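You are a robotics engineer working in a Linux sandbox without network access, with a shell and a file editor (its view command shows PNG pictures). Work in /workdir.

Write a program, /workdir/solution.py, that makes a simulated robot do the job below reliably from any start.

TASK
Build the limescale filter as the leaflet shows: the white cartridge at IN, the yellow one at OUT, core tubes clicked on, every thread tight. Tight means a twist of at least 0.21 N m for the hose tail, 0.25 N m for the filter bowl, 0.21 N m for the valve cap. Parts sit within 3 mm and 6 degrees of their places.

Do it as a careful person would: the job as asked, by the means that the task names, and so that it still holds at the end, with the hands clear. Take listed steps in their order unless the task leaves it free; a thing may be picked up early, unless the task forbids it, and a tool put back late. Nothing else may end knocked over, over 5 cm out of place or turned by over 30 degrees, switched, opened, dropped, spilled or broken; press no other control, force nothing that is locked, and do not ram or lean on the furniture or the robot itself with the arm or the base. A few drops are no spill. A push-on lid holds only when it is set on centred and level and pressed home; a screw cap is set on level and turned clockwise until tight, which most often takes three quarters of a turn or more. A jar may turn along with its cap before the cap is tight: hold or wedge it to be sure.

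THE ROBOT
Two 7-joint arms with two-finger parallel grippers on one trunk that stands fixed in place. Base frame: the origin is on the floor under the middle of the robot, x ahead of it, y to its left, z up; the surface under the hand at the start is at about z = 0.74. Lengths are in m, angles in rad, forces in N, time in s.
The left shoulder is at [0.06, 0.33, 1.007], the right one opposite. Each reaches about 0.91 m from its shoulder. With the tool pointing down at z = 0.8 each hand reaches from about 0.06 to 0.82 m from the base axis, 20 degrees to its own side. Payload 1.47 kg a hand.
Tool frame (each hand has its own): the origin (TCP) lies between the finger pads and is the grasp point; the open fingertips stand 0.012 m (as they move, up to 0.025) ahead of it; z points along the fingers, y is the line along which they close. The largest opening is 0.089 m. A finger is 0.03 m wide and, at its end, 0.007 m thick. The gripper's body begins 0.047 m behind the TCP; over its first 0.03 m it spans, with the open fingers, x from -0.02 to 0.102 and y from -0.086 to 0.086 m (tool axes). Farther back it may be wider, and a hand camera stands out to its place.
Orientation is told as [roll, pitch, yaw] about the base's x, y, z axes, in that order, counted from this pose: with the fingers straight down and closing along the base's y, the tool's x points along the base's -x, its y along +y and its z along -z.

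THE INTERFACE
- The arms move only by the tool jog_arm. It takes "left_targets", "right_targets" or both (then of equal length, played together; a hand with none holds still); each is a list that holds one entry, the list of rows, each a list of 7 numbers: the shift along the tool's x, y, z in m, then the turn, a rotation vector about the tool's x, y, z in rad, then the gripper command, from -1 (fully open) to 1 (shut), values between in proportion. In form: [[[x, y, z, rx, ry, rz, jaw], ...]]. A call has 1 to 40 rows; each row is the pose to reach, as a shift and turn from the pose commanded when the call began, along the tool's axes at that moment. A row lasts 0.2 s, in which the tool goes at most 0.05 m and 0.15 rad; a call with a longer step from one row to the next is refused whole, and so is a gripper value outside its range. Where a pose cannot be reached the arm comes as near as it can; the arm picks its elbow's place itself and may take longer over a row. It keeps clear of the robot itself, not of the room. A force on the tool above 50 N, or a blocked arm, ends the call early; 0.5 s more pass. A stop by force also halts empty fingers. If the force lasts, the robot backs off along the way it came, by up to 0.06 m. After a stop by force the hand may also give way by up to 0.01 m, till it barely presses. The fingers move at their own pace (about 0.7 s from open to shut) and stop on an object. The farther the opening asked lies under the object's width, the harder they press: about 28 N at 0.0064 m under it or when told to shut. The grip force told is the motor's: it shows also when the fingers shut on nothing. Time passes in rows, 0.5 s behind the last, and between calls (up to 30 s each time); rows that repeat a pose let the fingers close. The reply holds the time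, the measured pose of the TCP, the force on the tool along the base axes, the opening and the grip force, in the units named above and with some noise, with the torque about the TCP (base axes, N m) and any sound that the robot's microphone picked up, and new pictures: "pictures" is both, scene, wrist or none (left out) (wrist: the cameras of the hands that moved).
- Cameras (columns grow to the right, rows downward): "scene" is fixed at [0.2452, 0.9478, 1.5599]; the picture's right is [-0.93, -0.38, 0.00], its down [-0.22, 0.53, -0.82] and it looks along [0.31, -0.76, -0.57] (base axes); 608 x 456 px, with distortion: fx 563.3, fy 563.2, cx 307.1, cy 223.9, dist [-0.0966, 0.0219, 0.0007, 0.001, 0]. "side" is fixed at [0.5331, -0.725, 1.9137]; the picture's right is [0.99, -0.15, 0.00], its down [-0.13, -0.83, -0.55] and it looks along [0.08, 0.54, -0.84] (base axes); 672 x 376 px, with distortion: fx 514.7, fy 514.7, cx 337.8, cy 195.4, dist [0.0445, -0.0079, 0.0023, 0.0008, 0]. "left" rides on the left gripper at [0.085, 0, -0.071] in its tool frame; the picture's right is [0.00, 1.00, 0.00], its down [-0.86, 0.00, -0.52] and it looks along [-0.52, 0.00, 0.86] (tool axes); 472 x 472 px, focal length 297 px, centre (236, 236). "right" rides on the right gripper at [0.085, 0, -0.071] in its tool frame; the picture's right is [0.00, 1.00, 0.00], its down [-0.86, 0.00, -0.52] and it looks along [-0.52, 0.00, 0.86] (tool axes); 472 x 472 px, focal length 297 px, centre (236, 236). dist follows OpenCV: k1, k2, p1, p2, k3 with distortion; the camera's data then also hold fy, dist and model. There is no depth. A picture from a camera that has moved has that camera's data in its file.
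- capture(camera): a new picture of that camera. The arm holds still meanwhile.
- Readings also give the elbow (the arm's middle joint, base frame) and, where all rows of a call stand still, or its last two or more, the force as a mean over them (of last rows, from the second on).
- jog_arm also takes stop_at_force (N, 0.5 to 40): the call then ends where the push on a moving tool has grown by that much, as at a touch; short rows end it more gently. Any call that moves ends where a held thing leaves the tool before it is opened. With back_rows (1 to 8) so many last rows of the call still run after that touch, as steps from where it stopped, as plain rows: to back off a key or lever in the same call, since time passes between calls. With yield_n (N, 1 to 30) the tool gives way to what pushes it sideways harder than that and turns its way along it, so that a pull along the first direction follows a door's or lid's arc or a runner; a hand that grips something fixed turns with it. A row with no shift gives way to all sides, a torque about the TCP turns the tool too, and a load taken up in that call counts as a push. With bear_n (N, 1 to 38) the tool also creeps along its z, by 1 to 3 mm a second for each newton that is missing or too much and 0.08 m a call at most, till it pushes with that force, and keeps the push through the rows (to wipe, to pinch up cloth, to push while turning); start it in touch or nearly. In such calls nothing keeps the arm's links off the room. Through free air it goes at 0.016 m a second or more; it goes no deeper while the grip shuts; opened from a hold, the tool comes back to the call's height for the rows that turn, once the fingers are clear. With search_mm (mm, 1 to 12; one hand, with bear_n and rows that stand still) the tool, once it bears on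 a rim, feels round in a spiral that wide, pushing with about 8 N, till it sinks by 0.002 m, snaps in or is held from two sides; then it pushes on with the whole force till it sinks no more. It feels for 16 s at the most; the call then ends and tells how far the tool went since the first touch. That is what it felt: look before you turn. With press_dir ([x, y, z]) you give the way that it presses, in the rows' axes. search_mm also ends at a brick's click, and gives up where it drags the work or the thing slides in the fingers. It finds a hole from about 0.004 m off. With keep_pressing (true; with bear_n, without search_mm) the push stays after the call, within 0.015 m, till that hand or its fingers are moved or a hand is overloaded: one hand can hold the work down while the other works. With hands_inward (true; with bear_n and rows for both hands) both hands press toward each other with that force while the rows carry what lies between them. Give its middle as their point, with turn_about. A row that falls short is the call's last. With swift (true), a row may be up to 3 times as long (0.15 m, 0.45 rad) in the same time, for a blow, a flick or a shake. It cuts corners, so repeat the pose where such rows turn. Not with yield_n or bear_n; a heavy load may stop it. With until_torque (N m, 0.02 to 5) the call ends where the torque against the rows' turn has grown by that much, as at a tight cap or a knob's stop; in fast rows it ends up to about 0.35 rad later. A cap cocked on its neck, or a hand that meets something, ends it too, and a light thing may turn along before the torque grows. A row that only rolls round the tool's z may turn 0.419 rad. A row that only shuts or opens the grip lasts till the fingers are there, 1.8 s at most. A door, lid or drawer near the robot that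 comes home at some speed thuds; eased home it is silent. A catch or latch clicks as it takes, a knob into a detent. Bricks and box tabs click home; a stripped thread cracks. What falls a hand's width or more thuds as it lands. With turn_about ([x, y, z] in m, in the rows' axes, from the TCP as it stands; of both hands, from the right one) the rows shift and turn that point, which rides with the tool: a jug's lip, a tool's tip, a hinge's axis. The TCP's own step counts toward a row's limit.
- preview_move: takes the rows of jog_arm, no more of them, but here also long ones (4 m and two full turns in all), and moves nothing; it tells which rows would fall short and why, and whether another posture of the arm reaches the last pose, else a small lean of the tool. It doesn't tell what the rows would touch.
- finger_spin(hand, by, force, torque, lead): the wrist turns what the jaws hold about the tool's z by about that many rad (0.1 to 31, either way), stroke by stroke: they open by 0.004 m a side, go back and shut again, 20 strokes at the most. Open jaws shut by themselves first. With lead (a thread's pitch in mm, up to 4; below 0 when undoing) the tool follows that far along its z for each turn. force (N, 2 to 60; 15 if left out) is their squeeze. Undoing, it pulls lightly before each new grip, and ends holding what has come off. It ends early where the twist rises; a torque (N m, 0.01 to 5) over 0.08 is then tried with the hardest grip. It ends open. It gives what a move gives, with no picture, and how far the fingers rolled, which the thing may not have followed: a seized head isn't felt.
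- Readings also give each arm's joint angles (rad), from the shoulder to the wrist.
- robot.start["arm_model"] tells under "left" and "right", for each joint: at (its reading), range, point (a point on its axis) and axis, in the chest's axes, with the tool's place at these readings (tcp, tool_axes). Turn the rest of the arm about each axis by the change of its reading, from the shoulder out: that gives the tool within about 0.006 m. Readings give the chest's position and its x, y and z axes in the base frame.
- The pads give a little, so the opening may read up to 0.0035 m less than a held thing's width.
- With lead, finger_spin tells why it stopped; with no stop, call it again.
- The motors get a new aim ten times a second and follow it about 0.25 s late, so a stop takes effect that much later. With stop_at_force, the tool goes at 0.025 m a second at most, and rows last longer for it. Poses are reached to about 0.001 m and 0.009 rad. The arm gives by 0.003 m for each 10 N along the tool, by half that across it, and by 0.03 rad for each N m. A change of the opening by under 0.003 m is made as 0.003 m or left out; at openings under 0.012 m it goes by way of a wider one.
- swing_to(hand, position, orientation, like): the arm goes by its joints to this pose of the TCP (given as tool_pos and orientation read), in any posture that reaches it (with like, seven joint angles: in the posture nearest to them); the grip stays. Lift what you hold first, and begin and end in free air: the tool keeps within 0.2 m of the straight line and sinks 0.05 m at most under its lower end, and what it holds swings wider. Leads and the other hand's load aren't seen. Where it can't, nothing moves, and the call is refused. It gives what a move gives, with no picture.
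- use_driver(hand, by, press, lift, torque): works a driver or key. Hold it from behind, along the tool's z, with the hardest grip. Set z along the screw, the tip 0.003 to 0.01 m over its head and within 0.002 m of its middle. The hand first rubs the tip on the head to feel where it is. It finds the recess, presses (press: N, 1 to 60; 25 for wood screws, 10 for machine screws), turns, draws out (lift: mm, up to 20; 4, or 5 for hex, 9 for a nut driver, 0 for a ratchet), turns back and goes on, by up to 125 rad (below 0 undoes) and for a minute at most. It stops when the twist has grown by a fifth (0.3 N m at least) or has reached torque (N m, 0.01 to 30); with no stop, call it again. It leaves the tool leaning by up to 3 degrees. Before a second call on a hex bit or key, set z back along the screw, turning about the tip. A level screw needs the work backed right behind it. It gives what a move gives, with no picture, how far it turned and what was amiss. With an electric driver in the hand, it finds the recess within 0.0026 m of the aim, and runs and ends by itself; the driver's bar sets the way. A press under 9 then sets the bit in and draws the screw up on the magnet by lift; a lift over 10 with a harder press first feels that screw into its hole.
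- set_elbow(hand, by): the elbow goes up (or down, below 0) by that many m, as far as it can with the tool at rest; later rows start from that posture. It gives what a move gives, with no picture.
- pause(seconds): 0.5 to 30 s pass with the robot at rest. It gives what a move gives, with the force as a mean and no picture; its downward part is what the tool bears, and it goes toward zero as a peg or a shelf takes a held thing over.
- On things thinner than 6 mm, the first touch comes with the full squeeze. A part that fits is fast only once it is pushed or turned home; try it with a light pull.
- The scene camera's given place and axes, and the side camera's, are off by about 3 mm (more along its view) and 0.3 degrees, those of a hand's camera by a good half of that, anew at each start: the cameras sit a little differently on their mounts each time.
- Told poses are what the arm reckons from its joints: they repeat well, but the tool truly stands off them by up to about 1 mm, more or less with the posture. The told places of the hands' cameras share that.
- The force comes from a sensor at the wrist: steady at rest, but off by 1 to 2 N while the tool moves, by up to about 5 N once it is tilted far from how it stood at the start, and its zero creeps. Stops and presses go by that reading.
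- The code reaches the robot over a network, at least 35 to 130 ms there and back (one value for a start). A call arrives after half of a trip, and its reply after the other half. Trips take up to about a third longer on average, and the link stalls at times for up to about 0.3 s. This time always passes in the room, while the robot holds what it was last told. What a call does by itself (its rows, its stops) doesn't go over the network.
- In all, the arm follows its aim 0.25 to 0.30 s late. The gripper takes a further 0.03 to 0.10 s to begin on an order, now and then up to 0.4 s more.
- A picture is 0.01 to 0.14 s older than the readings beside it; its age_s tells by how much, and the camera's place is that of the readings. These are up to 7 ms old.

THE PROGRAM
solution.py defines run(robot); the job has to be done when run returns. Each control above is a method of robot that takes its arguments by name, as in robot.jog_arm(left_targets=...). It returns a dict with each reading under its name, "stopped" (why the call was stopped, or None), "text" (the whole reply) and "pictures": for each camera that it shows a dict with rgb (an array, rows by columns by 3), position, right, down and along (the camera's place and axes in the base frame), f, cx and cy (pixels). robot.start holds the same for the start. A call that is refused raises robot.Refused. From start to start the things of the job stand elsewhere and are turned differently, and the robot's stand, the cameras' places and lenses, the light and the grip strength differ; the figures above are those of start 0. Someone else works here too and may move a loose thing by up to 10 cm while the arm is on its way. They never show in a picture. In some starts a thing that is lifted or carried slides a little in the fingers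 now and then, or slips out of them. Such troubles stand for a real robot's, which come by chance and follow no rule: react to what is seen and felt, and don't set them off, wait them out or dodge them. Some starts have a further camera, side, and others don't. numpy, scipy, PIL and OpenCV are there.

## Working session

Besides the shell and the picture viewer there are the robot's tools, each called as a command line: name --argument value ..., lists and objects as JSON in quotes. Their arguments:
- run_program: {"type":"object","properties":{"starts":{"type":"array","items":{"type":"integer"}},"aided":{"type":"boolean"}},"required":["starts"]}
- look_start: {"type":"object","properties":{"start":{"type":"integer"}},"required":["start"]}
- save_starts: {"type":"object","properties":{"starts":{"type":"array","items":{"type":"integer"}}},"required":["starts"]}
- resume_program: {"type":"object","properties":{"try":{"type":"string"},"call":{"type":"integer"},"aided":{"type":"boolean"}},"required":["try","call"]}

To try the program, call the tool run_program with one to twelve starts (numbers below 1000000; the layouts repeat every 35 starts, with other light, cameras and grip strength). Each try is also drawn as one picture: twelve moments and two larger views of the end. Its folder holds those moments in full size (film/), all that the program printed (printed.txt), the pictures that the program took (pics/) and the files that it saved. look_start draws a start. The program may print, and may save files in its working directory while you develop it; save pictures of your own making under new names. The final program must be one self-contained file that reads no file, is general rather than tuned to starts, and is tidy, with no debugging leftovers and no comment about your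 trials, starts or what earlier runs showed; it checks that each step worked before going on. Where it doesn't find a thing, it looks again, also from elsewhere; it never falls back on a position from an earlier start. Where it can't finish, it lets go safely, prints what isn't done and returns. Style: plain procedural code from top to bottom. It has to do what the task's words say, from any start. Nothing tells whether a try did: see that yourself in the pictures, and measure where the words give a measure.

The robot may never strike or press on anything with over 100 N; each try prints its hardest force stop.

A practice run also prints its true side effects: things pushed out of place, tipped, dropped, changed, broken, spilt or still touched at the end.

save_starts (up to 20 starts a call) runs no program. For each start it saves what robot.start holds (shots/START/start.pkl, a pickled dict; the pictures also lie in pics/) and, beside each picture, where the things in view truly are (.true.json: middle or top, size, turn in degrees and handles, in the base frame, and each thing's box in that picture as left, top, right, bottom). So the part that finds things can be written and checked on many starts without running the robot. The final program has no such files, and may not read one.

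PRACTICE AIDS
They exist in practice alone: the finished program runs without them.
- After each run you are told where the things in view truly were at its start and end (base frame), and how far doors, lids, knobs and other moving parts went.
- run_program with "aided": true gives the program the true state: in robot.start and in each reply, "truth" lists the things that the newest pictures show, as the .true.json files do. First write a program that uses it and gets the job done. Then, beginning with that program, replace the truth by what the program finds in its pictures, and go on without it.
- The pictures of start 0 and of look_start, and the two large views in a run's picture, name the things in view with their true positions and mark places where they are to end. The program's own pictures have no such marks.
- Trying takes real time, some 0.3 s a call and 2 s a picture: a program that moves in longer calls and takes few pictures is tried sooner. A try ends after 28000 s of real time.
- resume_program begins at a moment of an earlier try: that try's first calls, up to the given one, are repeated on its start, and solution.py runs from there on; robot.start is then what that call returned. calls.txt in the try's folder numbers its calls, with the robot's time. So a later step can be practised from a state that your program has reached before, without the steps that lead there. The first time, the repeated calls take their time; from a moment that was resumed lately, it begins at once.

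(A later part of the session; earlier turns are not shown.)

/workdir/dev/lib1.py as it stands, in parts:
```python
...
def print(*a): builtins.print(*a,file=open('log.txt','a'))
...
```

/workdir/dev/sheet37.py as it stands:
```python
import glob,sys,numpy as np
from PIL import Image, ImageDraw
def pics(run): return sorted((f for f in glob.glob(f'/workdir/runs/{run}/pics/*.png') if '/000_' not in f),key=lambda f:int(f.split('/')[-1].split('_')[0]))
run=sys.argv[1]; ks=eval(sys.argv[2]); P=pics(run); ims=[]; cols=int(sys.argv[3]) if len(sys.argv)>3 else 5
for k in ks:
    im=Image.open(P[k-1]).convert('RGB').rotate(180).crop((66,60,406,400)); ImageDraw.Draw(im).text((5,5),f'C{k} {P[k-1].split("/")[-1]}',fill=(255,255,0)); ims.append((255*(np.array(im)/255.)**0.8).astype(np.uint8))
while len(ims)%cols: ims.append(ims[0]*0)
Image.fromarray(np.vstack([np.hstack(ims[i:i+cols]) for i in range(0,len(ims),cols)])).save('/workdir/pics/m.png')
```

View /workdir/pics/m.png

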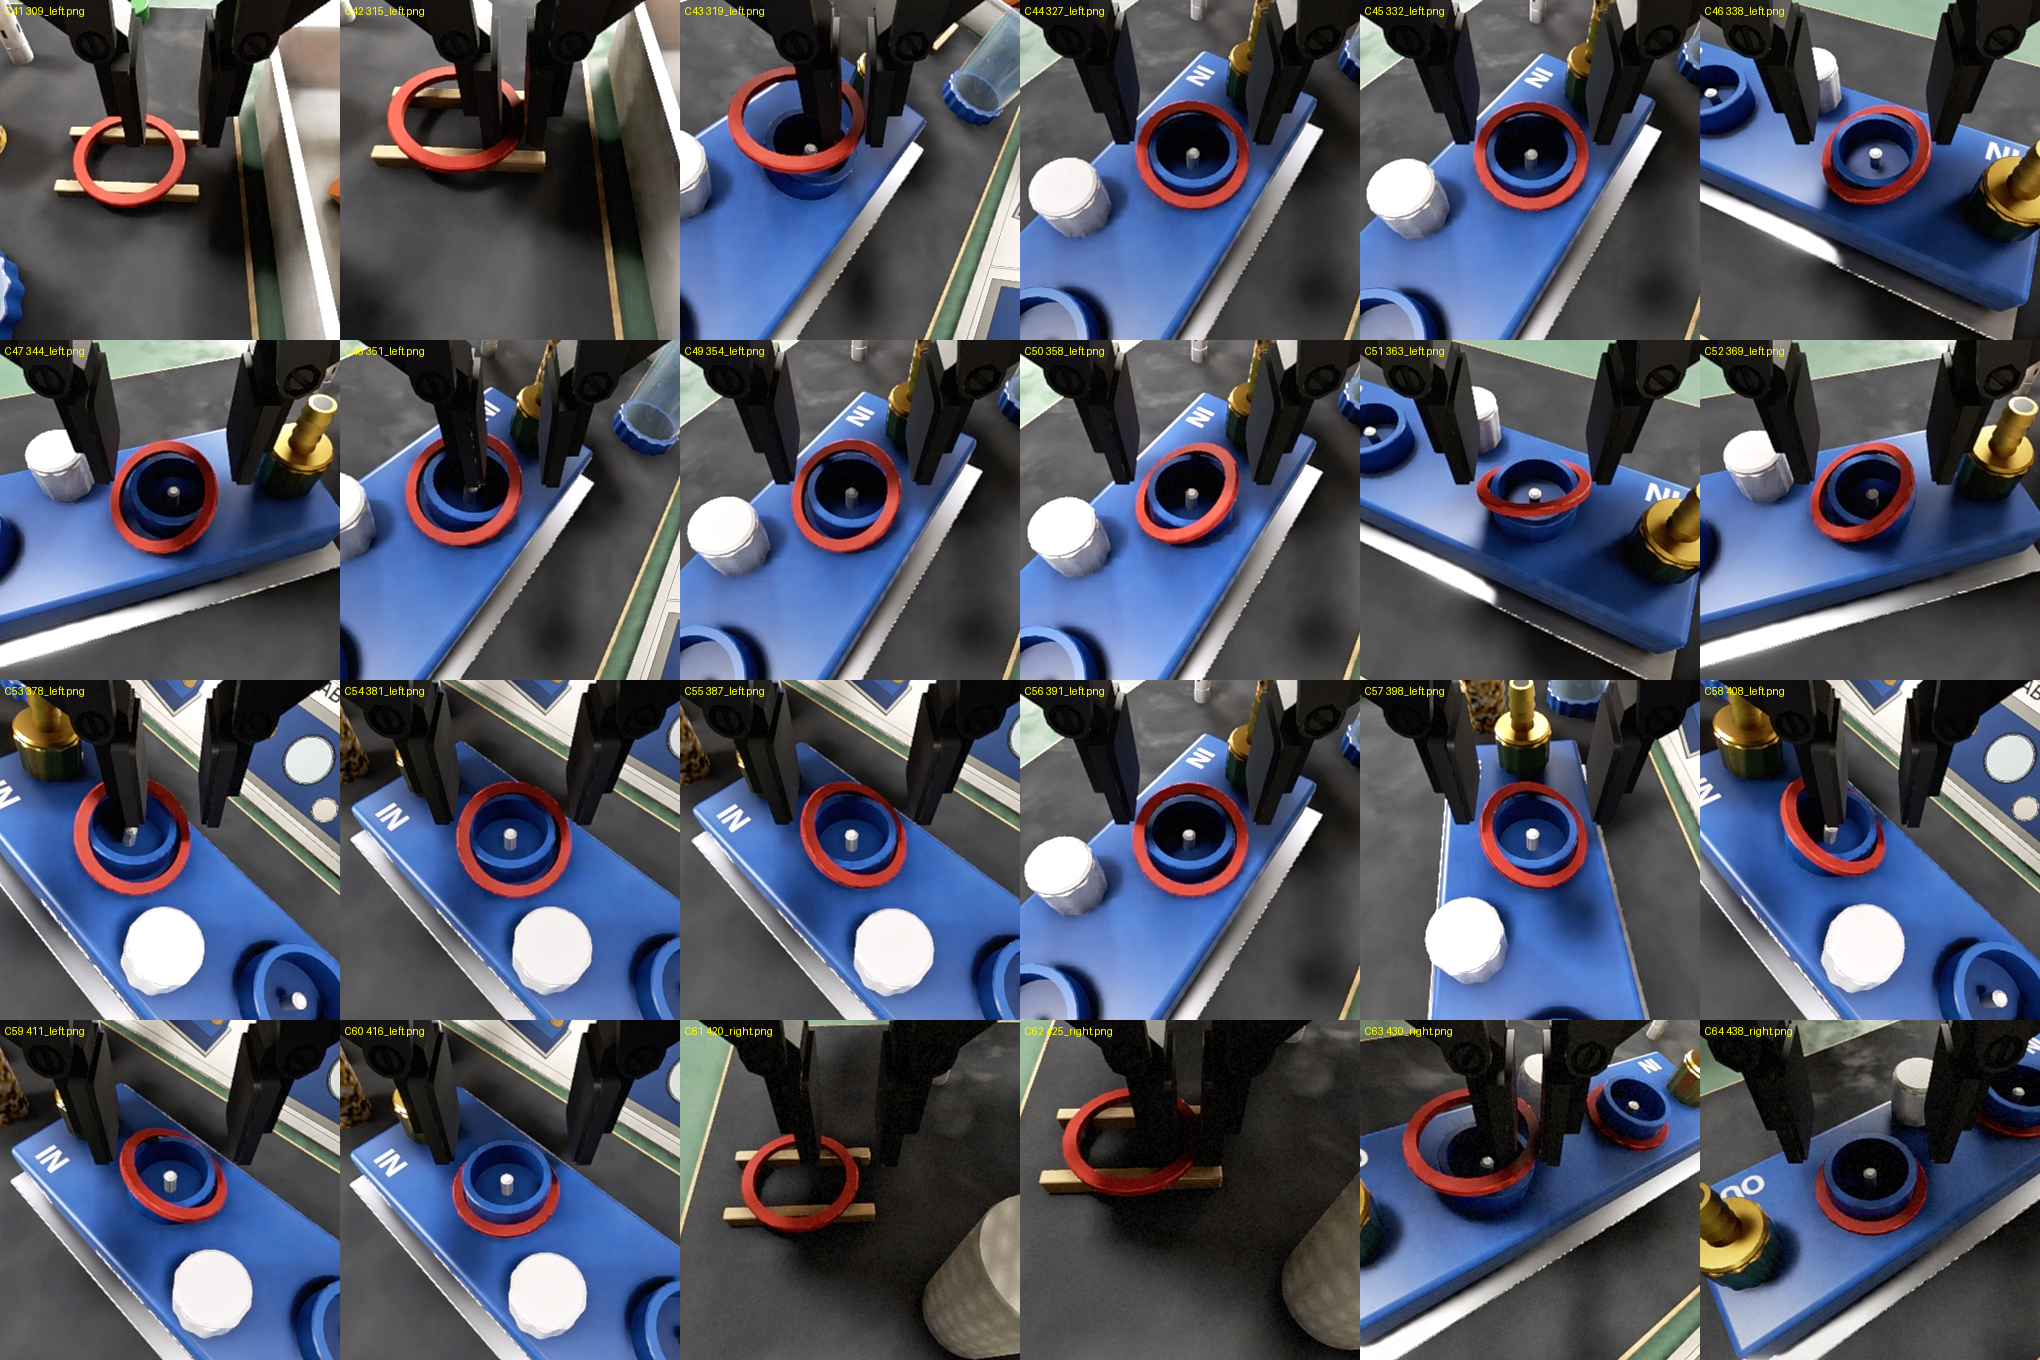

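```bash
cd /workdir && python3 dev/sheet37.py 037_start500 "range(48,64)" 6 && cp pics/m.png pics/m500.png && python3 dev/sheet37.py 037_start501 "range(49,61)" 6
```

```text
(no output)
```

View /workdir/pics/m500.png

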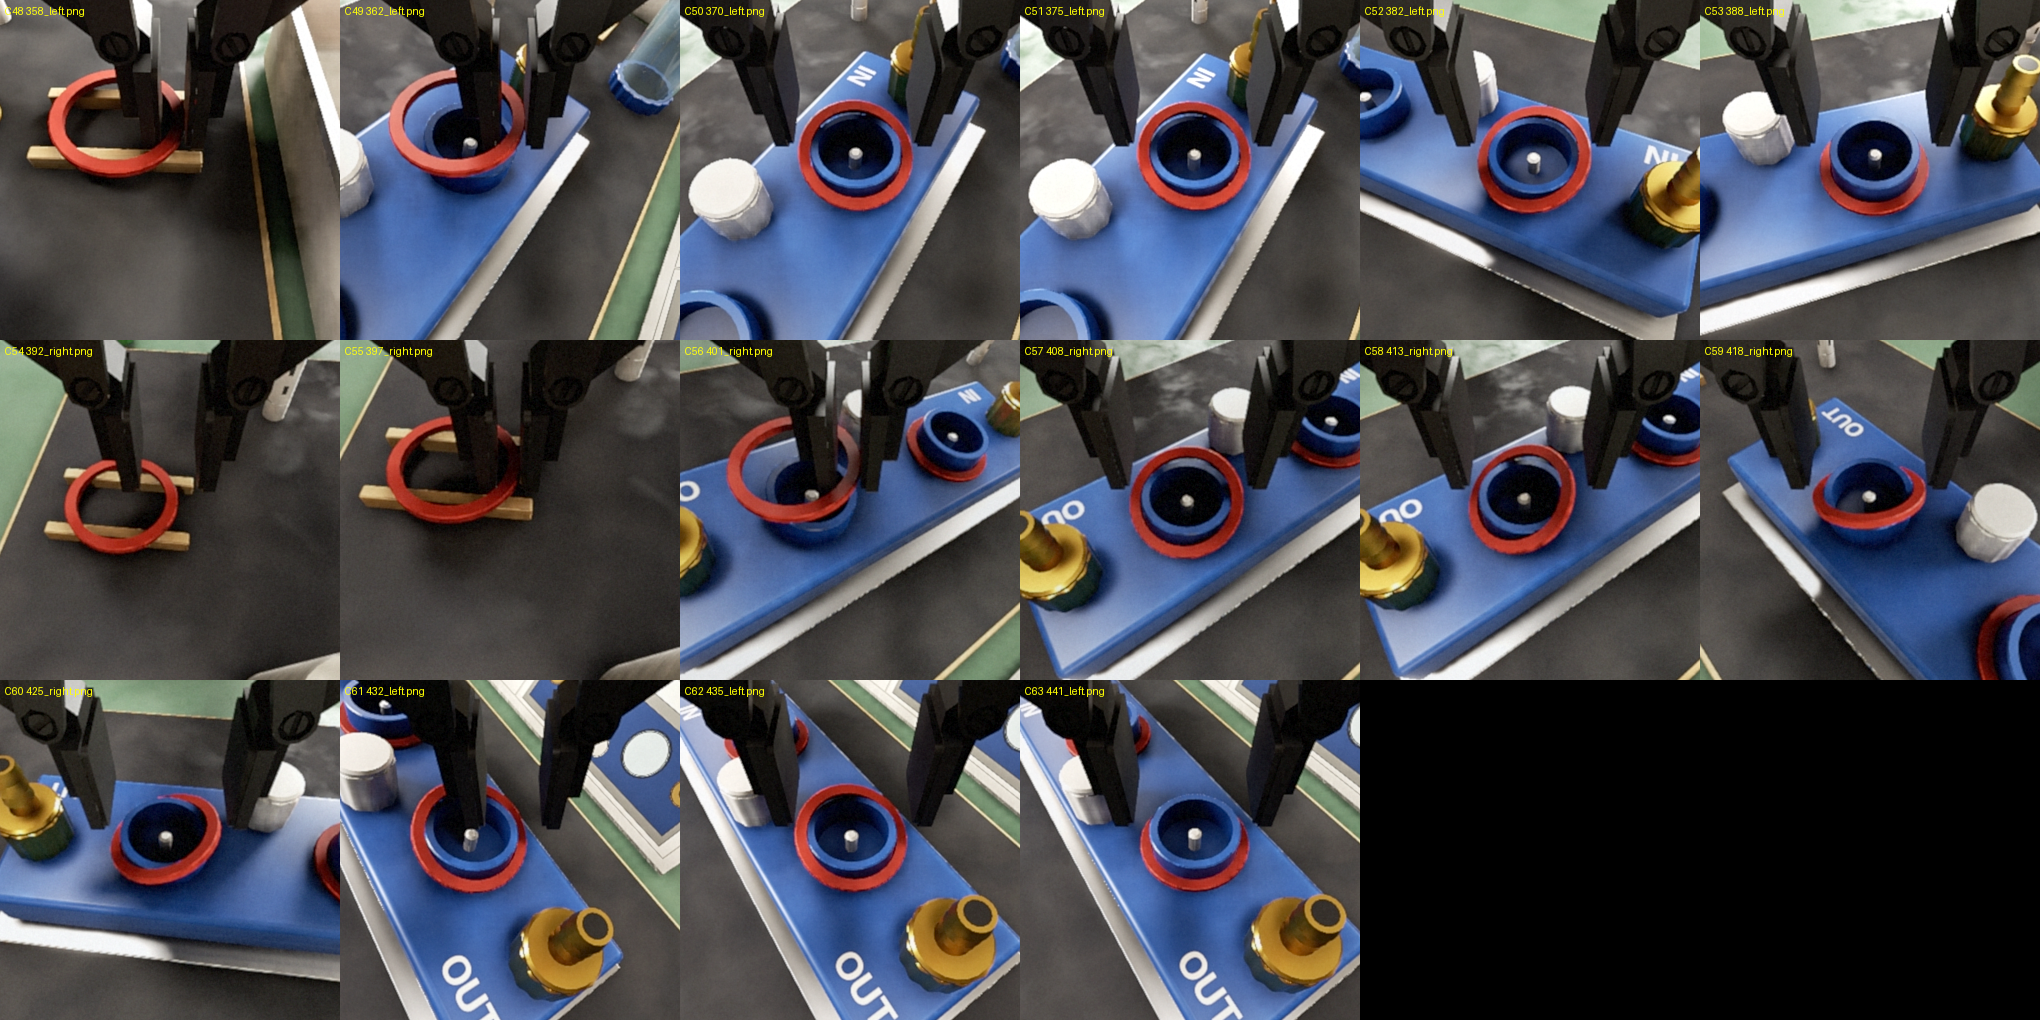

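View /workdir/pics/m.png

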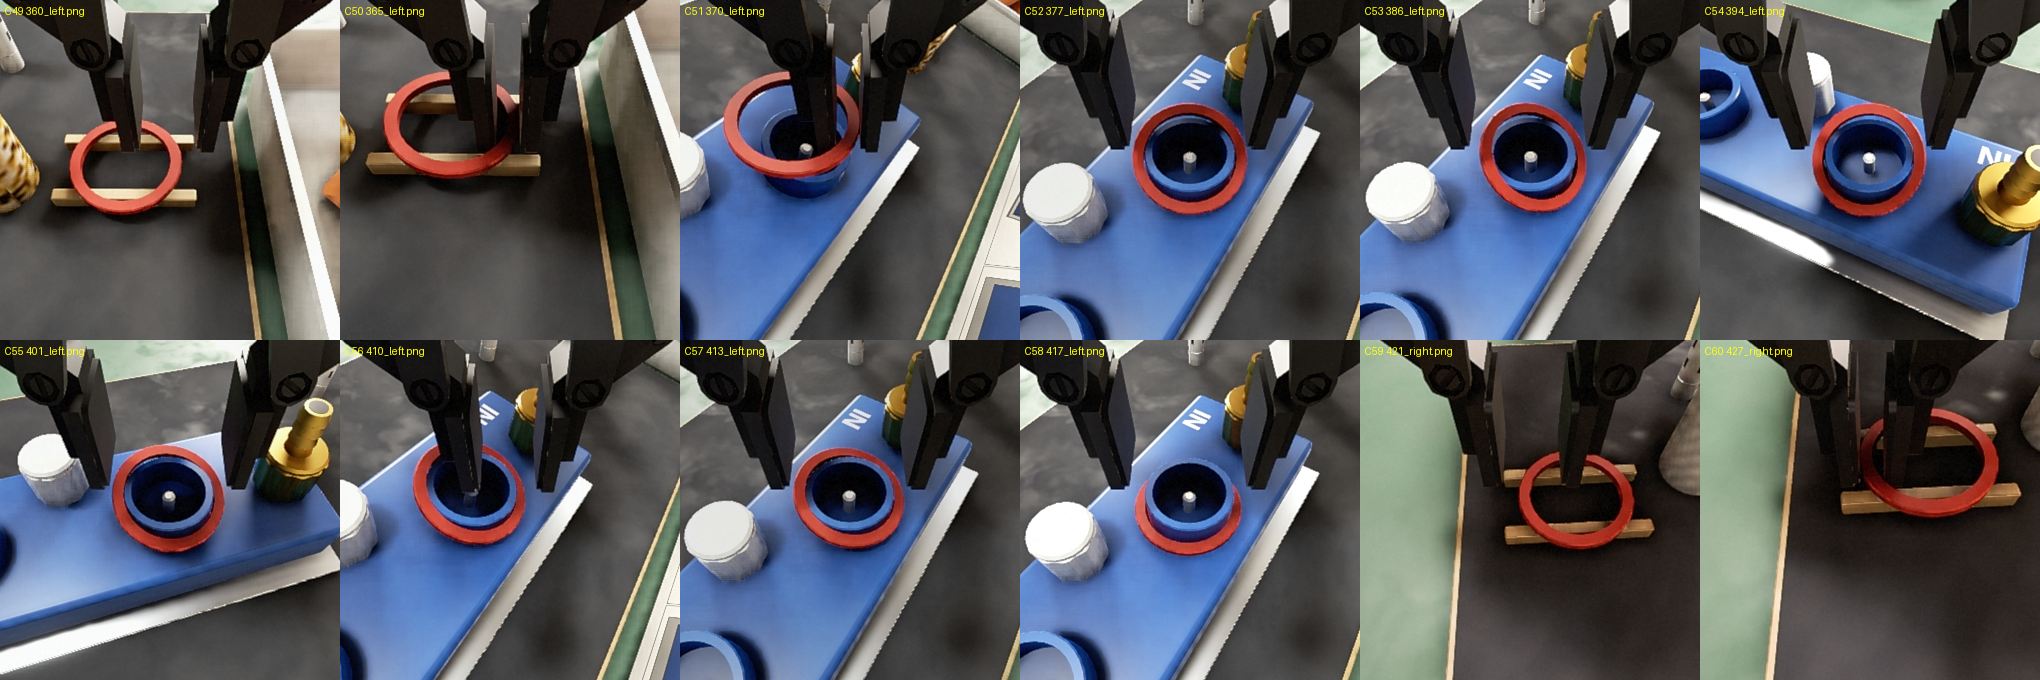

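```bash
cd /workdir && for r in 028 029 030 031 032 033 034 035; do n=$(cat runs/${r}_*/log.txt 2>/dev/null | grep -c "hooked"); t=$(cat runs/${r}_*/log.txt 2>/dev/null| grep -c "gasket tips"); d=$(cat runs/${r}_*/log.txt 2>/dev/null| grep -c "TROUBLE the gasket does not"); echo $r hooked $n presses $t troubles $d; done; grep -h -B3 -A8 "gasket tips" runs/03[1-5]_*/log.txt | cut -c1-200 | head -90
```

```text
028 hooked 0 presses 0 troubles 0
029 hooked 8 presses 10 troubles 2
030 hooked 8 presses 0 troubles 0
031 hooked 16 presses 7 troubles 1
032 hooked 22 presses 3 troubles 0
033 hooked 12 presses 3 troubles 0
034 hooked 10 presses 17 troubles 3
035 hooked 24 presses 3 troubles 0
[293 690s r1869]    hooked [-0.2  2.7  0.9] [-1.4 -3.8 -2.4]
[297 693s r1879]    head 0.74 [-0.2 -0.4  0. ] [-0.   0.1  0. ] yaw 4.6709
[297 693s r1879]    seated gasket [-0.7 -0.1  2.9] 0.5 [0.51 0.22]
[300 699s r1888]    gasket tips 785.5 0.0473 True
[303 702s r1894]    head 0.75 [0.  0.6 0. ] [0. 0. 0.] yaw 4.6710
[303 702s r1894]    seated gasket [-0.4 -0.  -0.3] 0.77 [0.68 0.29]
[303 702s r1894] ===== fit gasket OUT neck
[305 707s r1904] grip gas(641.3,-217.8,756.9 m1.05) right merit 2.99 [ 642.6 -195.2  781. ] [ 3.08  0.   -0.  ] [ 0.  22.6 24.1] [-0. -0. -1.]
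[307 712s r1910]    again gas(641.3,-217.8,756.9 m1.05) -> gas(641.6,-217.9,756.9) 1.23
[310 717s r1919]    floor [ 0.2  0.1 -0.5] 0.5 [-0.3 -0.4  1.4]
[311 718s r1924]    closed 0.0104 [0.5 0.2 0.5]
[312 718s r1925]    held [ 0.4 22.6 23.2] [ 0.9 -0.   0.2] [ 0.005 -0.023 -1.   ] 0.67
--
[314 704s r1900]    hooked [-0.8 -1.9  1.2] [-1.4  3.1 -2.9]
[318 709s r1912]    head 0.56 [-0.  1.  0.] [0.1 0.1 0. ] yaw 4.7101
[318 709s r1912]    seated gasket [-0.4  0.1  2.2] 0.59 [0.53 0.23]
[320 712s r1919]    gasket tips 801.3 0.0468 True
[321 712s r1953]    NOTE the right tool went since the first touch: [-0.0043, 0.0053, -0.0148] | stopped in row 2 (right hand): it sank and bears again, or is held from two sides; the commanded pose i
[321 721s r1953]    rubbed [ -4.3   6.5 786.4] [-0.4 -0.2  0.9] the right tool went since the first touch: [-0.0043, 0.0053, -0.0148] | stopped in row 2 (right hand): it sank and bears again, or is he
[324 723s r1958]    head 0.43 [-0.1 -0.1  0. ] [0.2 0.  0. ] yaw 4.7048
[324 723s r1958]    seated gasket [ 0.1  0.2 -0. ] 0.47 [0.19 0.28]
[326 726s r1966]    gasket tips 801.1 0.0465 True
[327 726s r2014]    NOTE the right tool went since the first touch: [-0.0024, 0.0049, -0.0147] | stopped in row 2 (right hand): it sank and bears again, or is held from two sides; the commanded pose i
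[327 737s r2014]    rubbed [ -2.3   5.1 786.2] [0.2 0.2 1. ] the right tool went since the first touch: [-0.0024, 0.0049, -0.0147] | stopped in row 2 (right hand): it sank and bears again, or is held 
[330 742s r2024]    head 0.44 [-0.8  0.3  0. ] [0.1 0.1 0. ] yaw 4.7068
[330 742s r2024]    seated gasket [ 0.  -0.2  1.6] 0.12 [0.18 0.27]
[332 746s r2031]    gasket tips 801.5 0.0468 True
[333 746s r2052]    NOTE the right tool went since the first touch: [0.0015, 0.0025, -0.0158] | stopped in row 2 (right hand): it sank and bears again, or is held from two sides; the commanded pose is
[333 752s r2052]    rubbed [  1.3   3.2 785.4] [0.  0.2 1.1] the right tool went since the first touch: [0.0015, 0.0025, -0.0158] | stopped in row 2 (right hand): it sank and bears again, or is held f
[336 757s r2062]    head 0.51 [1.  0.6 0. ] [0.1 0.1 0. ] yaw 4.7080
[336 757s r2062]    seated gasket [-0.4  0.1 -0.1] 0.55 [0.67 0.28]
[338 761s r2072]    gasket tips 785.4 0.0468 True
[338 761s r2072] TROUBLE the gasket does not go down the OUT neck
[339 763s r2076] ===== fit gasket OUT neck
[339 763s r2076]    reach 3.2 [-18.1  -8.7   0. ]
[342 765s r2082]    head 0.47 [ 0.1 -0.8  0. ] [ 0.1 -0.1  0. ] yaw 4.7392
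[345 767s r2086]    head 0.55 [-0.5 -0.7  0. ] [-0.  -0.1  0. ] yaw 4.7479
[345 767s r2086]    seated gasket [-0.4  0.7  0.3] 0.62 [0.62 0.23]
[347 772s r2095]    gasket tips 785.4 0.0468 True
[350 775s r2101]    head 0.51 [ 0.1 -0.2  0. ] [-0. -0.  0.] yaw 4.7475
[350 775s r2101]    seated gasket [-0.4  0.6  0.3] 0.67 [0.64 0.26]
[350 775s r2101] ===== fit tube IN neck
[350 775s r2101]    reach 4.1 [-18.1  -8.7   0. ]
[352 780s r2110] grip tub(606.5,247.0,784.0 m1.24) left merit 3.00 [606.5 246.9 816.5] [2.87 0.   0.  ] [ 0.   0.  32.5] [-0. -0. -1.]
[354 784s r2117]    again tub(606.5,247.0,784.0 m1.24) -> tub(607.0,247.3,784.1) 1.25
[357 791s r2129]    closed 0.0135 [ 0.4 -0.7  0. ]
[361 795s r2139]    slide [ 0.  -1.1  0.3] [ 0.012 -0.001 -1.   ] [0.8  0.63 0.57 0.57 0.63]
--
[338 703s r1829]    head 0.73 [-0.2  0.1  0. ] [-0.1  0.   0. ] yaw 4.7189
[338 703s r1829]    seated gasket [-0.2 -0.2  2.3] 0.37 [0.47 0.25]
[342 707s r1834]    nudge [-0.7 -0.1 -0.3] [-0.8 -0.  -0.4] [ 0.7  0.1 -0.4] [ 0.7  0.1 -0.3] [ 0.1 -0.8  0.9]
[343 710s r1842]    gasket tips 784.7 0.0477 True
[346 712s r1847]    head 0.7 [ 0.1 -0.   0. ] [-0.1 -0.   0. ] yaw 4.7183
[346 712s r1847]    seated gasket [ 0.2  0.4 -0.4] 0.78 [0.8  0.35]
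[346 712s r1847] ===== fit tube IN neck
[348 717s r1852] grip tub(555.2,198.1,784.6 m1.23) left merit 3.00 [555.3 198.1 817.1] [2.47 0.   0.  ] [ 0.   0.  32.5] [-0. -0. -1.]
[350 720s r1857]    again tub(555.2,198.1,784.6 m1.23) -> tub(556.1,197.8,784.6) 1.19
[353 727s r1864]    closed 0.0137 [-0.3 -0.   0.1]
[357 731s r1873]    slide [ 0.  -0.6  0.9] [ 0.001 -0.001 -1.   ] [0.73 0.63 0.55 0.56 0.6 ]
[357 731s r1873]    head 0.73 [-1.2  1.9  0. ] [-0.   0.1  0. ] yaw 4.7153
--
[371 768s r1846]    hooked [0.1 1.4 0.3] [-1.9 -4.  -2. ]
[375 772s r1853]    head 0.71 [ 0.4 -0.6  0. ] [ 0.  -0.1  0. ] yaw 4.7022
[375 772s r1854]    seated gasket [-0.6 -0.2 -0.6] 0.61 [0.65 0.27]
[376 776s r1860]    gasket tips 784.8 0.0473 True
[379 779s r1866]    head 0.72 [-0.  0.  0.] [-0.  -0.1  0. ] yaw 4.7032
[379 779s r1866]    seated gasket [-0.5 -0.3 -0.6] 0.61 [0.67 0.26]
[379 779s r1866] ===== fit gasket OUT neck
[381 784s r1873] grip gas(640.0,-218.9,756.9 m0.97) right merit 3.00 [ 639.  -241.5  781. ] [3.1 0.  0. ] [  0.  -22.6  24.1] [-0. -0. -1.]
[383 789s r1880]    near white cartridge 0.27 0.59
[383 789s r1880]    again gas(640.0,-218.9,756.9 m0.97) -> gas(640.0,-219.0,756.8) 1.2
[386 794s r1888]    floor [ 0.  -0.1 -1. ] 0.3 [-0.1 -0.4  0.8]
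[387 795s r1892]    closed 0.0105 [-0.   0.5  0.6]
--
[393 799s r1880]    hooked [0.2 2.2 1.7] [ 0.9 -5.4 -3.5]
[397 802s r1891]    head 0.66 [-0.5  0.   0. ] [ 0. -0.  0.] yaw 4.7157
[397 802s r1891]    seated gasket [-0.  -0.4  0.8] 0.27 [0.32 0.25]
[399 807s r1901]    gasket tips 785.5 0.0465 True
[402 810s r1910]    head 0.63 [-0.8  0.1  0. ] [ 0. -0.  0.] yaw 4.7125
[402 810s r1910]    seated gasket [ 0.6 -0.3 -0.6] 0.88 [0.79 0.31]
[402 810s r1910] ===== fit tube IN neck
[403 810s r1911] grip tub(554.0,345.9,784.2 m1.27) left merit 3.00 [554.  345.9 816.7] [-2.81  0.   -0.  ] [ 0.   0.  32.5] [-0. -0. -1.]
[405 814s r1916]    again tub(554.0,345.9,784.2 m1.27) -> tub(554.4,346.6,784.2) 1.2
[410 823s r1929]    closed 0.014 [0.3 0.2 0.3]
[414 826s r1937]    slide [-0.   0.1 -0.4] [ 0.009  0.002 -1.   ] [0.94 0.7  0.66 0.65 0.68]
[414 826s r1937]    head 0.73 [0.1 0.5 0. ] [0.  0.2 0. ] yaw 4.7117
--
[415 802s r2120]    hooked [-3.1 -3.2  2.1] [ 1.1  7.4 -5.6]
[419 806s r2133]    head 0.67 [ 1.8 -3.4  0. ] [ 0.  -0.1  0. ] yaw 4.6998
[419 806s r2133]    seated gasket [-0.   0.4  1.1] 0.14 [0.23 0.27]
```

```bash
cd /workdir && python3 - <<'E'
import glob,re
# presses per gasket in 037, from the call list: captures between the last tail's spin and the tubes
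for d in sorted(glob.glob('runs/037_*')):
    L=[l.split() for l in open(d+'/calls.txt')]
    s=''.join({'jog_arm':'j','capture':'C','preview_move':'p','finger_spin':'S','pause':'P'}.get(l[3],'') for l in L)
    i=[m.start() for m in re.finditer('P',s)][2]
    print(d[-3:],s[i:i+130])
E
```

```text
500 PjjjjjjjCpjCjjjjjCjpjCjjjjjjCjjjjCjjjjjCjjjjjCjpjCjjjjCjpjCjjjjjCjjjjCjjjjCjjjjjCjjjjpjCjjCjjjjjCpjCjjjjpjCjjjjjjjCjpjCjjjjpjCjjjj
501 PjjjjjjjjjjjjjjjjjjCpjjCjjjjCjpjCjjjjjjCjjjjjjjjCjjjjjjCjjjjjjCjjjjjpjCjjCjjjCjpjCjjjjjCjpjCjjjjjCjpjCjjjjpjCjjjjjjjjjCjpjCjjjjjpj
502 PjjjjjjjjCjpjCjjjjCjpjCjjjjjCjpjCjjjjjCjpjCjjjjjCjpjCjjjjpjCjjjjjjjjjCjpjCjjjjjjjjpjCjjjjjjjjjCpjCjjjjpjjjjjCjjpjCjjjjpjCjjjjjCpjC
503 PjjjjjjjCpjCjjjjCjpjCjjjjjCjpjCjjjjCjpjCjjjjjCjpjCjjjjpjCjjjjjjjjjCjpjCjjjjjjpjCjjjjjjjjjjjjjjjCpjCjjjjjjpjjjjjCjjpjCjjjjjpjCjjjjj
504 PjjjjjjjjjjjjjjjjjjjjjjCpjjCjjjjjjjjCjpjCjjjjjCjpjCjjjjCjpjCjjjjjCjpjCjjjjpjCjjjjjjjjjCjpjCjjjjpjCjjjjjjjCpjCjjjjpjjjjCjjpjjCjjjjp
505 PjjjjjjjjjjjjCpjCjjjjjCjpjCjjjjjCjpjCjjjjjjCjpjjjjCjjpjCjjjjCjpjCjjjjjjCpjCjjjjpjCjjjjjjjjjjjjCjpjCjjjjpjjjjCjjpjCjjjjjjjjpjCjjjjj
506 PjjjjjjjjjjjjCjjpjCjjjjjCjpjCjjjjjjCjjjjCjjjjCjjjjjCjjjjpjCjjCjjjCjjjCjjjjjCjjjjpjCjjCjjjjCjjjCjjjjjjCjjjjpjCjjCjjjjCjpjCjjjjCjpjC
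507 PjjjjjjjjjjjjjjjjjjjCpjCjjjjCjpjCjjjjjjCjjjjjjCjjjjjjCjjjjjjjjCjpjCjjjjCjpjCjjjjjCjpjCjjjjpjCjjjjjjjjjjjjjjjCjpjCjjjjpjCjjjjjjjjjj
508 PjjjjjjjjjjjjjjjjjjjjjjjjjjjjjjjjjjjCpjjCjjjjCjpjCjjjjjjjCjpjCjjjjCjpjCjjjjjCjpjCjjjjjpjCjjjjjjjjjCjpjCjjjjpjCjjjjjjjCpjCjjjjpjjjj
509 PjjjjjjjjjjjjjjjjjjjjjjjjjjjjjjjjjjjCjjpjCjjjjCjpjCjjjjjCjpjCjjjjjjCjpjjjjCjjpjCjjjjjjjpjCpjCpjCpjjCjjjjCjpjCjjjjjCpjCjjjjpjCjjjjj
510 PjjjjjjjjjjjjjjjjjjjjjCjjpjCjjjjjCjpjCjjjjjCjjjjCjpjCjjjjCjpjCjjjjjCjpjCjjjjpjCjjjjjjCjpjCjjjjpjCjjjjjjjjjjjjjjjCpjjCjjjjjpjjjjCjj
511 PjjjjjjjjjjjjjjjjjjjjjjjCjpjCjjjjCjpjCjjjjjCjjjjjjCjpjCjjjjCjpjCjjjjjCjpjCjjjjpjCjjjjjjjjjjjCjpjCjjjjpjCjjjjjjjjjjjjCjpjCjjjjpjCjj
```

```bash
cd /workdir && cat > dev/t87.py <<'E'
import glob,re,numpy as np
def nums(s): return [float(x) for x in re.findall(r'-?\d+\.?\d*(?:e-?\d+)?',s)]
R=[]
for f in sorted(glob.glob('runs/029_*/log.txt')+glob.glob('runs/03[0-6]_*/log.txt')):
    L=open(f).read().split('\n')
    for i,l in enumerate(L):
        if ' hooked ' in l:
            h=nums(l.split('hooked')[1]); held=[x for x in L[:i] if '   held ' in x]; g=[x for x in L[:i] if 'grip gas' in x][-1]; sock=[x for x in L[:i] if '===== fit' in x][-1].split()[-2]
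            a=nums(held[-1].split('held')[1]); b=nums(held[-2].split('held')[1]); hd=[x for x in L[:i] if '   head ' in x][-1]
            tips=[]
            for x in L[i:]:
                if '===== fit' in x and 'gasket '+sock not in x: break
                if 'gasket tips' in x: tips.append(nums(x.split('tips')[1])[0])
            s=[x for x in L[i:] if 'seated gasket' in x]
            s=nums(s[0].split('gasket')[1]) if s else [0]*6
            R.append((f[5:8]+f[14:17],'left' if ' left ' in g else 'right',sock,a[:3],a[6:8],a[9],h[:3],h[3:6],round(s[3]+s[4],2),tips))
for r in sorted(R,key=lambda r:r[8]): print(*r)
E
python3 dev/t87.py | cut -c1-190
```

```text
Traceback (most recent call last):
  File "/workdir/dev/t87.py", line 9, in <module>
    a=nums(held[-1].split('held')[1]); b=nums(held[-2].split('held')[1]); hd=[x for x in L[:i] if '   head ' in x][-1]
                                              ~~~~^^^^
IndexError: list index out of range
```

```bash
cd /workdir && sed -i "s/ b=nums(held\[-2\].split('held')\[1\]);//; s/if 'grip gas' in x\]\[-1\]/if 'grip gas' in x][-1:] or ['']; g=g[0]/" dev/t87.py && python3 dev/t87.py | cut -c1-170 | awk 'NR<=34 || NR%3==0'
```

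```text
032309 right OUT [-0.3, 22.6, 22.5] [0.004, -0.005] 0.66 [-3.1, -3.2, 2.1] [1.1, 7.4, -5.6] 0.37 [797.1]
034364 left IN [0.8, -24.3, 24.1] [0.004, 0.053] 0.71 [-0.5, 0.5, 0.3] [-0.7, -1.6, 0.2] 0.49 [794.9, 785.5]
032299 left OUT [-1.0, -23.7, 22.2] [-0.004, 0.0] 0.79 [0.2, 2.2, 1.7] [0.9, -5.4, -3.5] 0.59 [785.5]
029222 right OUT [-0.3, -23.7, 23.1] [0.002, 0.0] 0.19 [-0.1, 0.0, 0.9] [0.5, 0.5, -1.0] 0.66 [798.2, 787.4, 802.3, 796.1, 800.0, 799.1, 797.6, 801.1, 797.2]
035397 left IN [1.5, -23.5, 22.0] [0.004, 0.07] 0.77 [-0.5, 2.6, 0.8] [-1.3, -3.4, -1.4] 0.69 [784.9]
033339 left OUT [-0.4, -24.4, 21.8] [-0.015, 0.099] 0.77 [0.5, 0.7, 0.7] [-0.6, -1.0, 1.0] 0.72 [800.6]
031279 right OUT [-0.0, -21.1, 23.9] [0.003, 0.006] 0.72 [-0.4, 2.3, 0.6] [-1.4, -4.2, -1.1] 0.84 [784.7]
034382 left OUT [-0.8, 22.0, 22.1] [-0.008, -0.008] 0.77 [0.3, -4.6, 2.1] [-4.4, 7.0, -5.0] 0.84 [795.6, 789.3, 800.6, 786.8, 795.6, 786.3, 799.8, 800.6, 801.0]
035400 left OUT [-0.9, 24.4, 23.5] [-0.001, 0.011] 0.73 [-0.1, -2.2, 1.7] [-2.6, 3.7, -2.8] 0.87 [797.8, 796.9]
029220 right OUT [0.9, 22.0, 23.3] [0.001, 0.002] 0.68 [-1.1, -1.2, 0.9] [0.6, 3.1, 0.2] 0.9 [785.4]
031246 left IN [-0.4, -24.0, 22.7] [-0.001, 0.043] 0.71 [-0.2, 2.7, 0.9] [-1.4, -3.8, -2.4] 1.01 [785.5]
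033336 right IN [-1.4, -23.1, 24.0] [0.0, 0.005] 0.7 [-0.0, 4.1, 1.9] [-3.8, -3.9, -2.0] 1.05 [799.0, 796.8]
034364 right OUT [-1.7, -21.9, 26.4] [-0.008, -0.003] 0.57 [0.2, 3.0, 0.4] [-1.6, -4.1, -1.6] 1.07 [801.5, 795.6]
034382 right IN [-1.5, -22.2, 23.0] [0.002, 0.029] 0.77 [0.5, 1.3, 1.9] [-2.6, -1.5, -2.2] 1.11 [794.1, 786.7, 801.0, 785.0]
031276 right OUT [1.0, 23.4, 23.6] [0.002, -0.088] 0.77 [-0.8, -1.9, 1.2] [-1.4, 3.1, -2.9] 1.12 [801.3, 801.1, 801.5, 785.4, 785.4]
032294 left IN [0.8, -22.6, 24.8] [0.007, -0.001] 0.65 [0.1, 1.4, 0.3] [-1.9, -4.0, -2.0] 1.26 [784.8]
034378 right OUT [-0.1, -23.5, 24.4] [-0.001, 0.009] 0.64 [0.1, 1.9, -0.0] [-2.0, -2.8, -1.6] 1.28 []
035410 left IN [0.5, -23.3, 22.2] [0.003, 0.021] 0.72 [-0.6, 2.2, 1.3] [-0.1, -4.2, -3.6] 1.3 []
031250 right OUT [-0.0, -22.1, 25.3] [-0.006, -0.005] 0.71 [-0.4, 2.4, 0.8] [-0.2, -4.3, -1.2] 1.31 []
033289 right OUT [-0.9, -23.9, 24.1] [-0.001, 0.013] 0.62 [-0.1, 3.2, -0.1] [0.3, -3.9, -0.0] 1.33 []
030229 left OUT [-1.7, 22.3, 21.6] [0.027, -0.012] 0.7 [-0.7, -0.6, 1.8] [0.2, 1.2, -2.4] 1.37 []
032306 right OUT [-0.2, -23.1, 23.9] [-0.008, 0.013] 0.65 [0.4, 2.8, -0.4] [-0.5, -7.3, -2.9] 1.37 []
031279 left IN [-0.3, -24.5, 21.8] [0.019, 0.121] 0.6 [0.1, 2.6, 1.2] [-2.2, -5.0, -3.7] 1.38 []
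034374 left OUT [0.0, -23.0, 24.8] [-0.003, -0.009] 0.7 [0.7, 1.0, -0.6] [0.9, -1.2, -0.0] 1.39 []
035406 right IN [-1.1, -22.5, 22.8] [-0.022, 0.056] 0.73 [0.3, 2.1, 0.6] [-1.7, -2.7, -0.8] 1.4 []
035412 right OUT [-1.5, -21.9, 22.9] [-0.006, 0.014] 0.64 [-0.0, 1.5, 0.5] [-1.4, -3.6, -1.3] 1.4 []
035417 right IN [0.4, -23.2, 24.5] [0.008, 0.041] 0.8 [0.0, 2.8, -0.3] [-1.4, -3.1, -1.5] 1.4 []
029217 left IN [-0.3, -23.7, 23.0] [-0.002, 0.0] 0.33 [-0.5, 2.2, 1.0] [-2.1, -6.7, -3.2] 1.44 []
035385 left IN [0.8, 23.7, 22.8] [-0.01, -0.006] 0.77 [-0.6, -2.6, 2.0] [-2.6, 5.0, -3.9] 1.44 []
035397 right OUT [-1.2, -21.5, 23.6] [0.014, 0.011] 0.74 [-0.0, 2.2, 0.7] [-2.8, -3.7, -2.0] 1.44 []
032298 right OUT [-1.1, -22.4, 23.6] [0.007, 0.009] 0.78 [-0.4, 2.0, 0.0] [-0.8, -3.4, -0.7] 1.47 []
034374 left IN [-1.6, 22.6, 24.4] [-0.001, 0.004] 0.67 [0.8, -2.3, 0.2] [-0.2, 5.0, -2.5] 1.47 []
035385 right OUT [-0.8, -23.5, 24.7] [0.01, 0.007] 0.73 [-0.1, 2.4, 0.2] [-3.4, -4.4, -3.1] 1.47 []
035409 left OUT [0.8, -23.6, 23.0] [0.009, 0.052] 0.69 [-0.3, 2.0, 1.1] [1.1, -5.3, -3.1] 1.47 []
031272 left IN [-1.4, -23.0, 24.6] [0.002, -0.001] 0.77 [0.1, 2.1, -0.3] [-1.0, -4.3, -1.6] 1.49 []
032298 left IN [0.9, 21.7, 24.0] [-0.008, -0.01] 0.72 [-0.7, -2.6, 0.3] [-2.5, 5.5, -2.9] 1.5 []
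030225 left IN [-1.1, -23.0, 23.6] [-0.008, 0.011] 0.65 [-0.2, 1.9, 0.2] [-0.9, -3.5, -1.0] 1.51 []
030225 left OUT [-1.5, 23.2, 24.2] [0.011, -0.001] 0.65 [0.3, -2.2, 0.2] [-0.7, 2.2, 0.6] 1.53 []
035399 left IN [0.1, -24.1, 22.3] [0.003, 0.025] 0.7 [-0.4, 2.1, 0.7] [-0.3, -4.1, -2.8] 1.54 []
032280 right OUT [0.1, -21.4, 24.7] [-0.005, 0.011] 0.73 [-0.1, 2.7, -0.1] [-2.4, -4.3, -1.5] 1.56 []
033339 left IN [-0.4, 21.3, 23.4] [-0.021, -0.036] 0.75 [-0.2, -2.6, 0.2] [-1.9, 6.9, -3.2] 1.58 []
029222 left IN [-0.8, -21.7, 22.9] [-0.003, 0.0] 0.64 [0.2, 1.3, 0.8] [0.1, -2.2, -1.5] 1.6 []
033347 right IN [-1.2, -22.1, 22.4] [-0.014, 0.03] 0.78 [-0.4, 2.1, 1.2] [-3.6, -6.6, -4.3] 1.6 []
032294 right OUT [-1.0, -22.1, 24.2] [0.007, 0.006] 0.73 [0.1, 2.0, -0.3] [-3.1, -3.7, -1.9] 1.63 []
035412 left IN [0.6, -23.1, 22.0] [0.014, 0.072] 0.8 [-0.3, 2.5, 2.3] [-0.7, -6.2, -4.7] 1.63 []
030240 left IN [-0.9, 21.8, 24.9] [0.003, -0.007] 0.79 [0.2, -2.1, -0.4] [-1.3, 3.9, -1.6] 1.64 []
033338 left IN [-1.6, 24.4, 21.9] [0.007, -0.057] 0.59 [-0.5, -2.3, 1.0] [-1.6, 4.7, -3.2] 1.64 []
031258 left IN [-1.9, 23.6, 22.5] [0.0, -0.055] 0.78 [0.1, -2.6, 0.3] [-2.8, 4.4, -1.8] 1.66 []
033289 left IN [1.0, 23.2, 22.9] [0.021, -0.026] 0.86 [-0.2, -2.1, 1.0] [-1.3, 3.2, -2.9] 1.66 []
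031267 left IN [0.4, 22.1, 22.4] [0.002, -0.05] 0.79 [-0.0, -2.9, 1.2] [-2.6, 5.4, -3.6] 1.67 []
035406 left OUT [0.2, 22.4, 24.2] [0.012, -0.002] 0.78 [-0.3, -2.7, 0.5] [-1.9, 5.6, -3.2] 1.67 []
030224 left IN [-1.5, 24.4, 22.5] [-0.003, -0.021] 0.79 [-0.4, -1.8, 0.8] [-2.1, 2.3, -1.3] 1.68 []
029220 left IN [-0.6, 22.3, 23.3] [-0.01, 0.0] 0.64 [-0.0, -1.1, 0.6] [-2.1, 2.6, -0.9] 1.71 []
035444 left OUT [-1.4, -24.5, 22.9] [0.003, 0.017] 0.8 [0.0, 2.1, 1.3] [0.8, -2.7, -0.1] 1.71 []
032295 left IN [-1.3, 22.3, 23.9] [0.014, -0.005] 0.77 [-0.3, -2.5, 0.6] [-2.8, 4.0, -1.6] 1.74 []
032299 left IN [-0.5, 23.7, 23.0] [0.0, -0.009] 0.81 [-1.6, -4.4, 0.9] [-1.9, 5.3, -4.0] 1.76 []
```

```bash
cd /workdir && cp solution.py /tmp/solution_037.py && cp -r src /tmp/src_e64 && python3 dev/sheet37.py 037_start503 "range(72,84)" 6 && cp pics/m.png pics/m503.png && sed -n 470,507p runs/037_start503/calls.txt | tr '\n' ';'; python3 - <<'E'
L=[l.split() for l in open('/workdir/runs/037_start509/calls.txt')]
ab={'jog_arm':'j','preview_move':'p','pause':'P','set_elbow':'e','swing_to':'SW','finger_spin':'SPIN'}
k=0;o=[]
for l in L:
    if l[3]=='capture': k+=1; o.append(f'C{k}@{l[0]}')
    else: o.append(ab.get(l[3],l[3]))
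print(' '.join(o).replace('j j','jj').replace('j j','jj'))
E
```

```text
470 1034.8 s set_elbow;471 1034.9 s preview_move;472 1037.7 s jog_arm;473 1037.7 s capture;474 1040.9 s jog_arm;475 1041.7 s jog_arm;476 1042.6 s jog_arm;477 1043.5 s jog_arm;478 1048.3 s jog_arm;479 1048.4 s capture;480 1049.5 s jog_arm;481 1050.3 s jog_arm;482 1051.9 s jog_arm;483 1053.2 s jog_arm;484 1054.0 s jog_arm;485 1115.9 s finger_spin;486 1166.2 s finger_spin;487 1167.0 s jog_arm;488 1235.5 s finger_spin;489 1252.4 s finger_spin;490 1253.5 s jog_arm;491 1254.3 s jog_arm;492 1255.4 s jog_arm;493 1256.2 s jog_arm;494 1259.5 s preview_move;495 1264.7 s jog_arm;496 1269.8 s jog_arm;497 1271.6 s jog_arm;498 1273.2 s jog_arm;499 1274.5 s jog_arm;500 1275.5 s jog_arm;501 1276.8 s jog_arm;502 1278.2 s swing_to;503 1279.2 s swing_to;504 1283.8 s jog_arm;505 1283.9 s preview_move;506 1287.6 s jog_arm;507 1287.7 s capture;j C1@2 C2@3 e j C3@6 C4@7 e j C5@10 C6@11 j C7@13 C8@14 j p j C9@18 p j C10@21 p j C11@24 j p j C12@28 p j C13@31 p j C14@34 j p j C15@38 p j C16@41 p j C17@44 j p j C18@48 jjjjj p jjjj C19@59 j SW p j C20@64 jjjj e p e j C21@73 jjjjjjjj C22@82 p jj C23@86 jjjj p j C24@93 jjjjjjj C25@101 p j C26@104 p j C27@107 p j C28@110 p j C29@113 jjjj p j C30@120 jjjjjjjjjjjjj C31@134 p j C32@137 jjjj p j C33@144 jjjjjjjjjjjjjjj SPIN SPIN jjjjj P jjjjjjjjjjjjjjjjjjjjjjjj C34@192 j p j C35@196 p j C36@199 jjjj p jjjj C37@209 jj SW jjj SW j p j C38@220 jjjjj p j C39@228 jjjjjjjjjjjjjj SPIN SPIN j P jjjjjjjjjjjjjjjjjjjjjj C40@269 p j C41@272 jjjjj p jjjj C42@283 j p j C43@287 jjjjj p j C44@295 jjjjjjj SPIN j P jjjjjjjjjjjjjjjjjjjjjjjjjjjjjjjjjjj C45@341 jj p j C46@346 jjjj C47@351 j p j C48@355 jjjjj C49@361 j p j C50@365 jjjjjj C51@372 j p jjjj C52@379 jj p j C53@384 jjjjjjj e p j C54@395 p j C55@398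 p j C56@401 p jj C57@405 jjjj C58@410 j p j C59@414 jjjjj C60@420 p j C61@423 jjjj p j C62@430 jjjjjjjjjjjj C63@443 p j C64@446 jjjjj p j C65@454 jjjjjjjjjjjj C66@467 p j C67@470 jjjj p j C68@477 jjjjjjj C69@485 p j C70@488 jjjjj p j C71@496 jjjjjjj C72@504 p j C73@507 jjjj p j C74@514 jjjjjjj C75@522 j p j C76@526 jjjjjj p jjjjj C77@539 jj p j C78@544 jjjj p j C79@551 jjjjjjjjjjjjj C80@565 p j C81@568 jjjj p j C82@575 jjjjj C83@581 jjjjj SPIN jjjj P jjjjjjjjjjjj C84@605 p j C85@608 jjjj p j C86@615 jjjjj C87@621 jjjjjjj SPIN jj P jjjjjjjjjjjjjj C88@647 j
```

```bash
cd /workdir && python3 dev/sheet37.py 037_start509 "range(49,61)" 6
```

```text
(no output)
```

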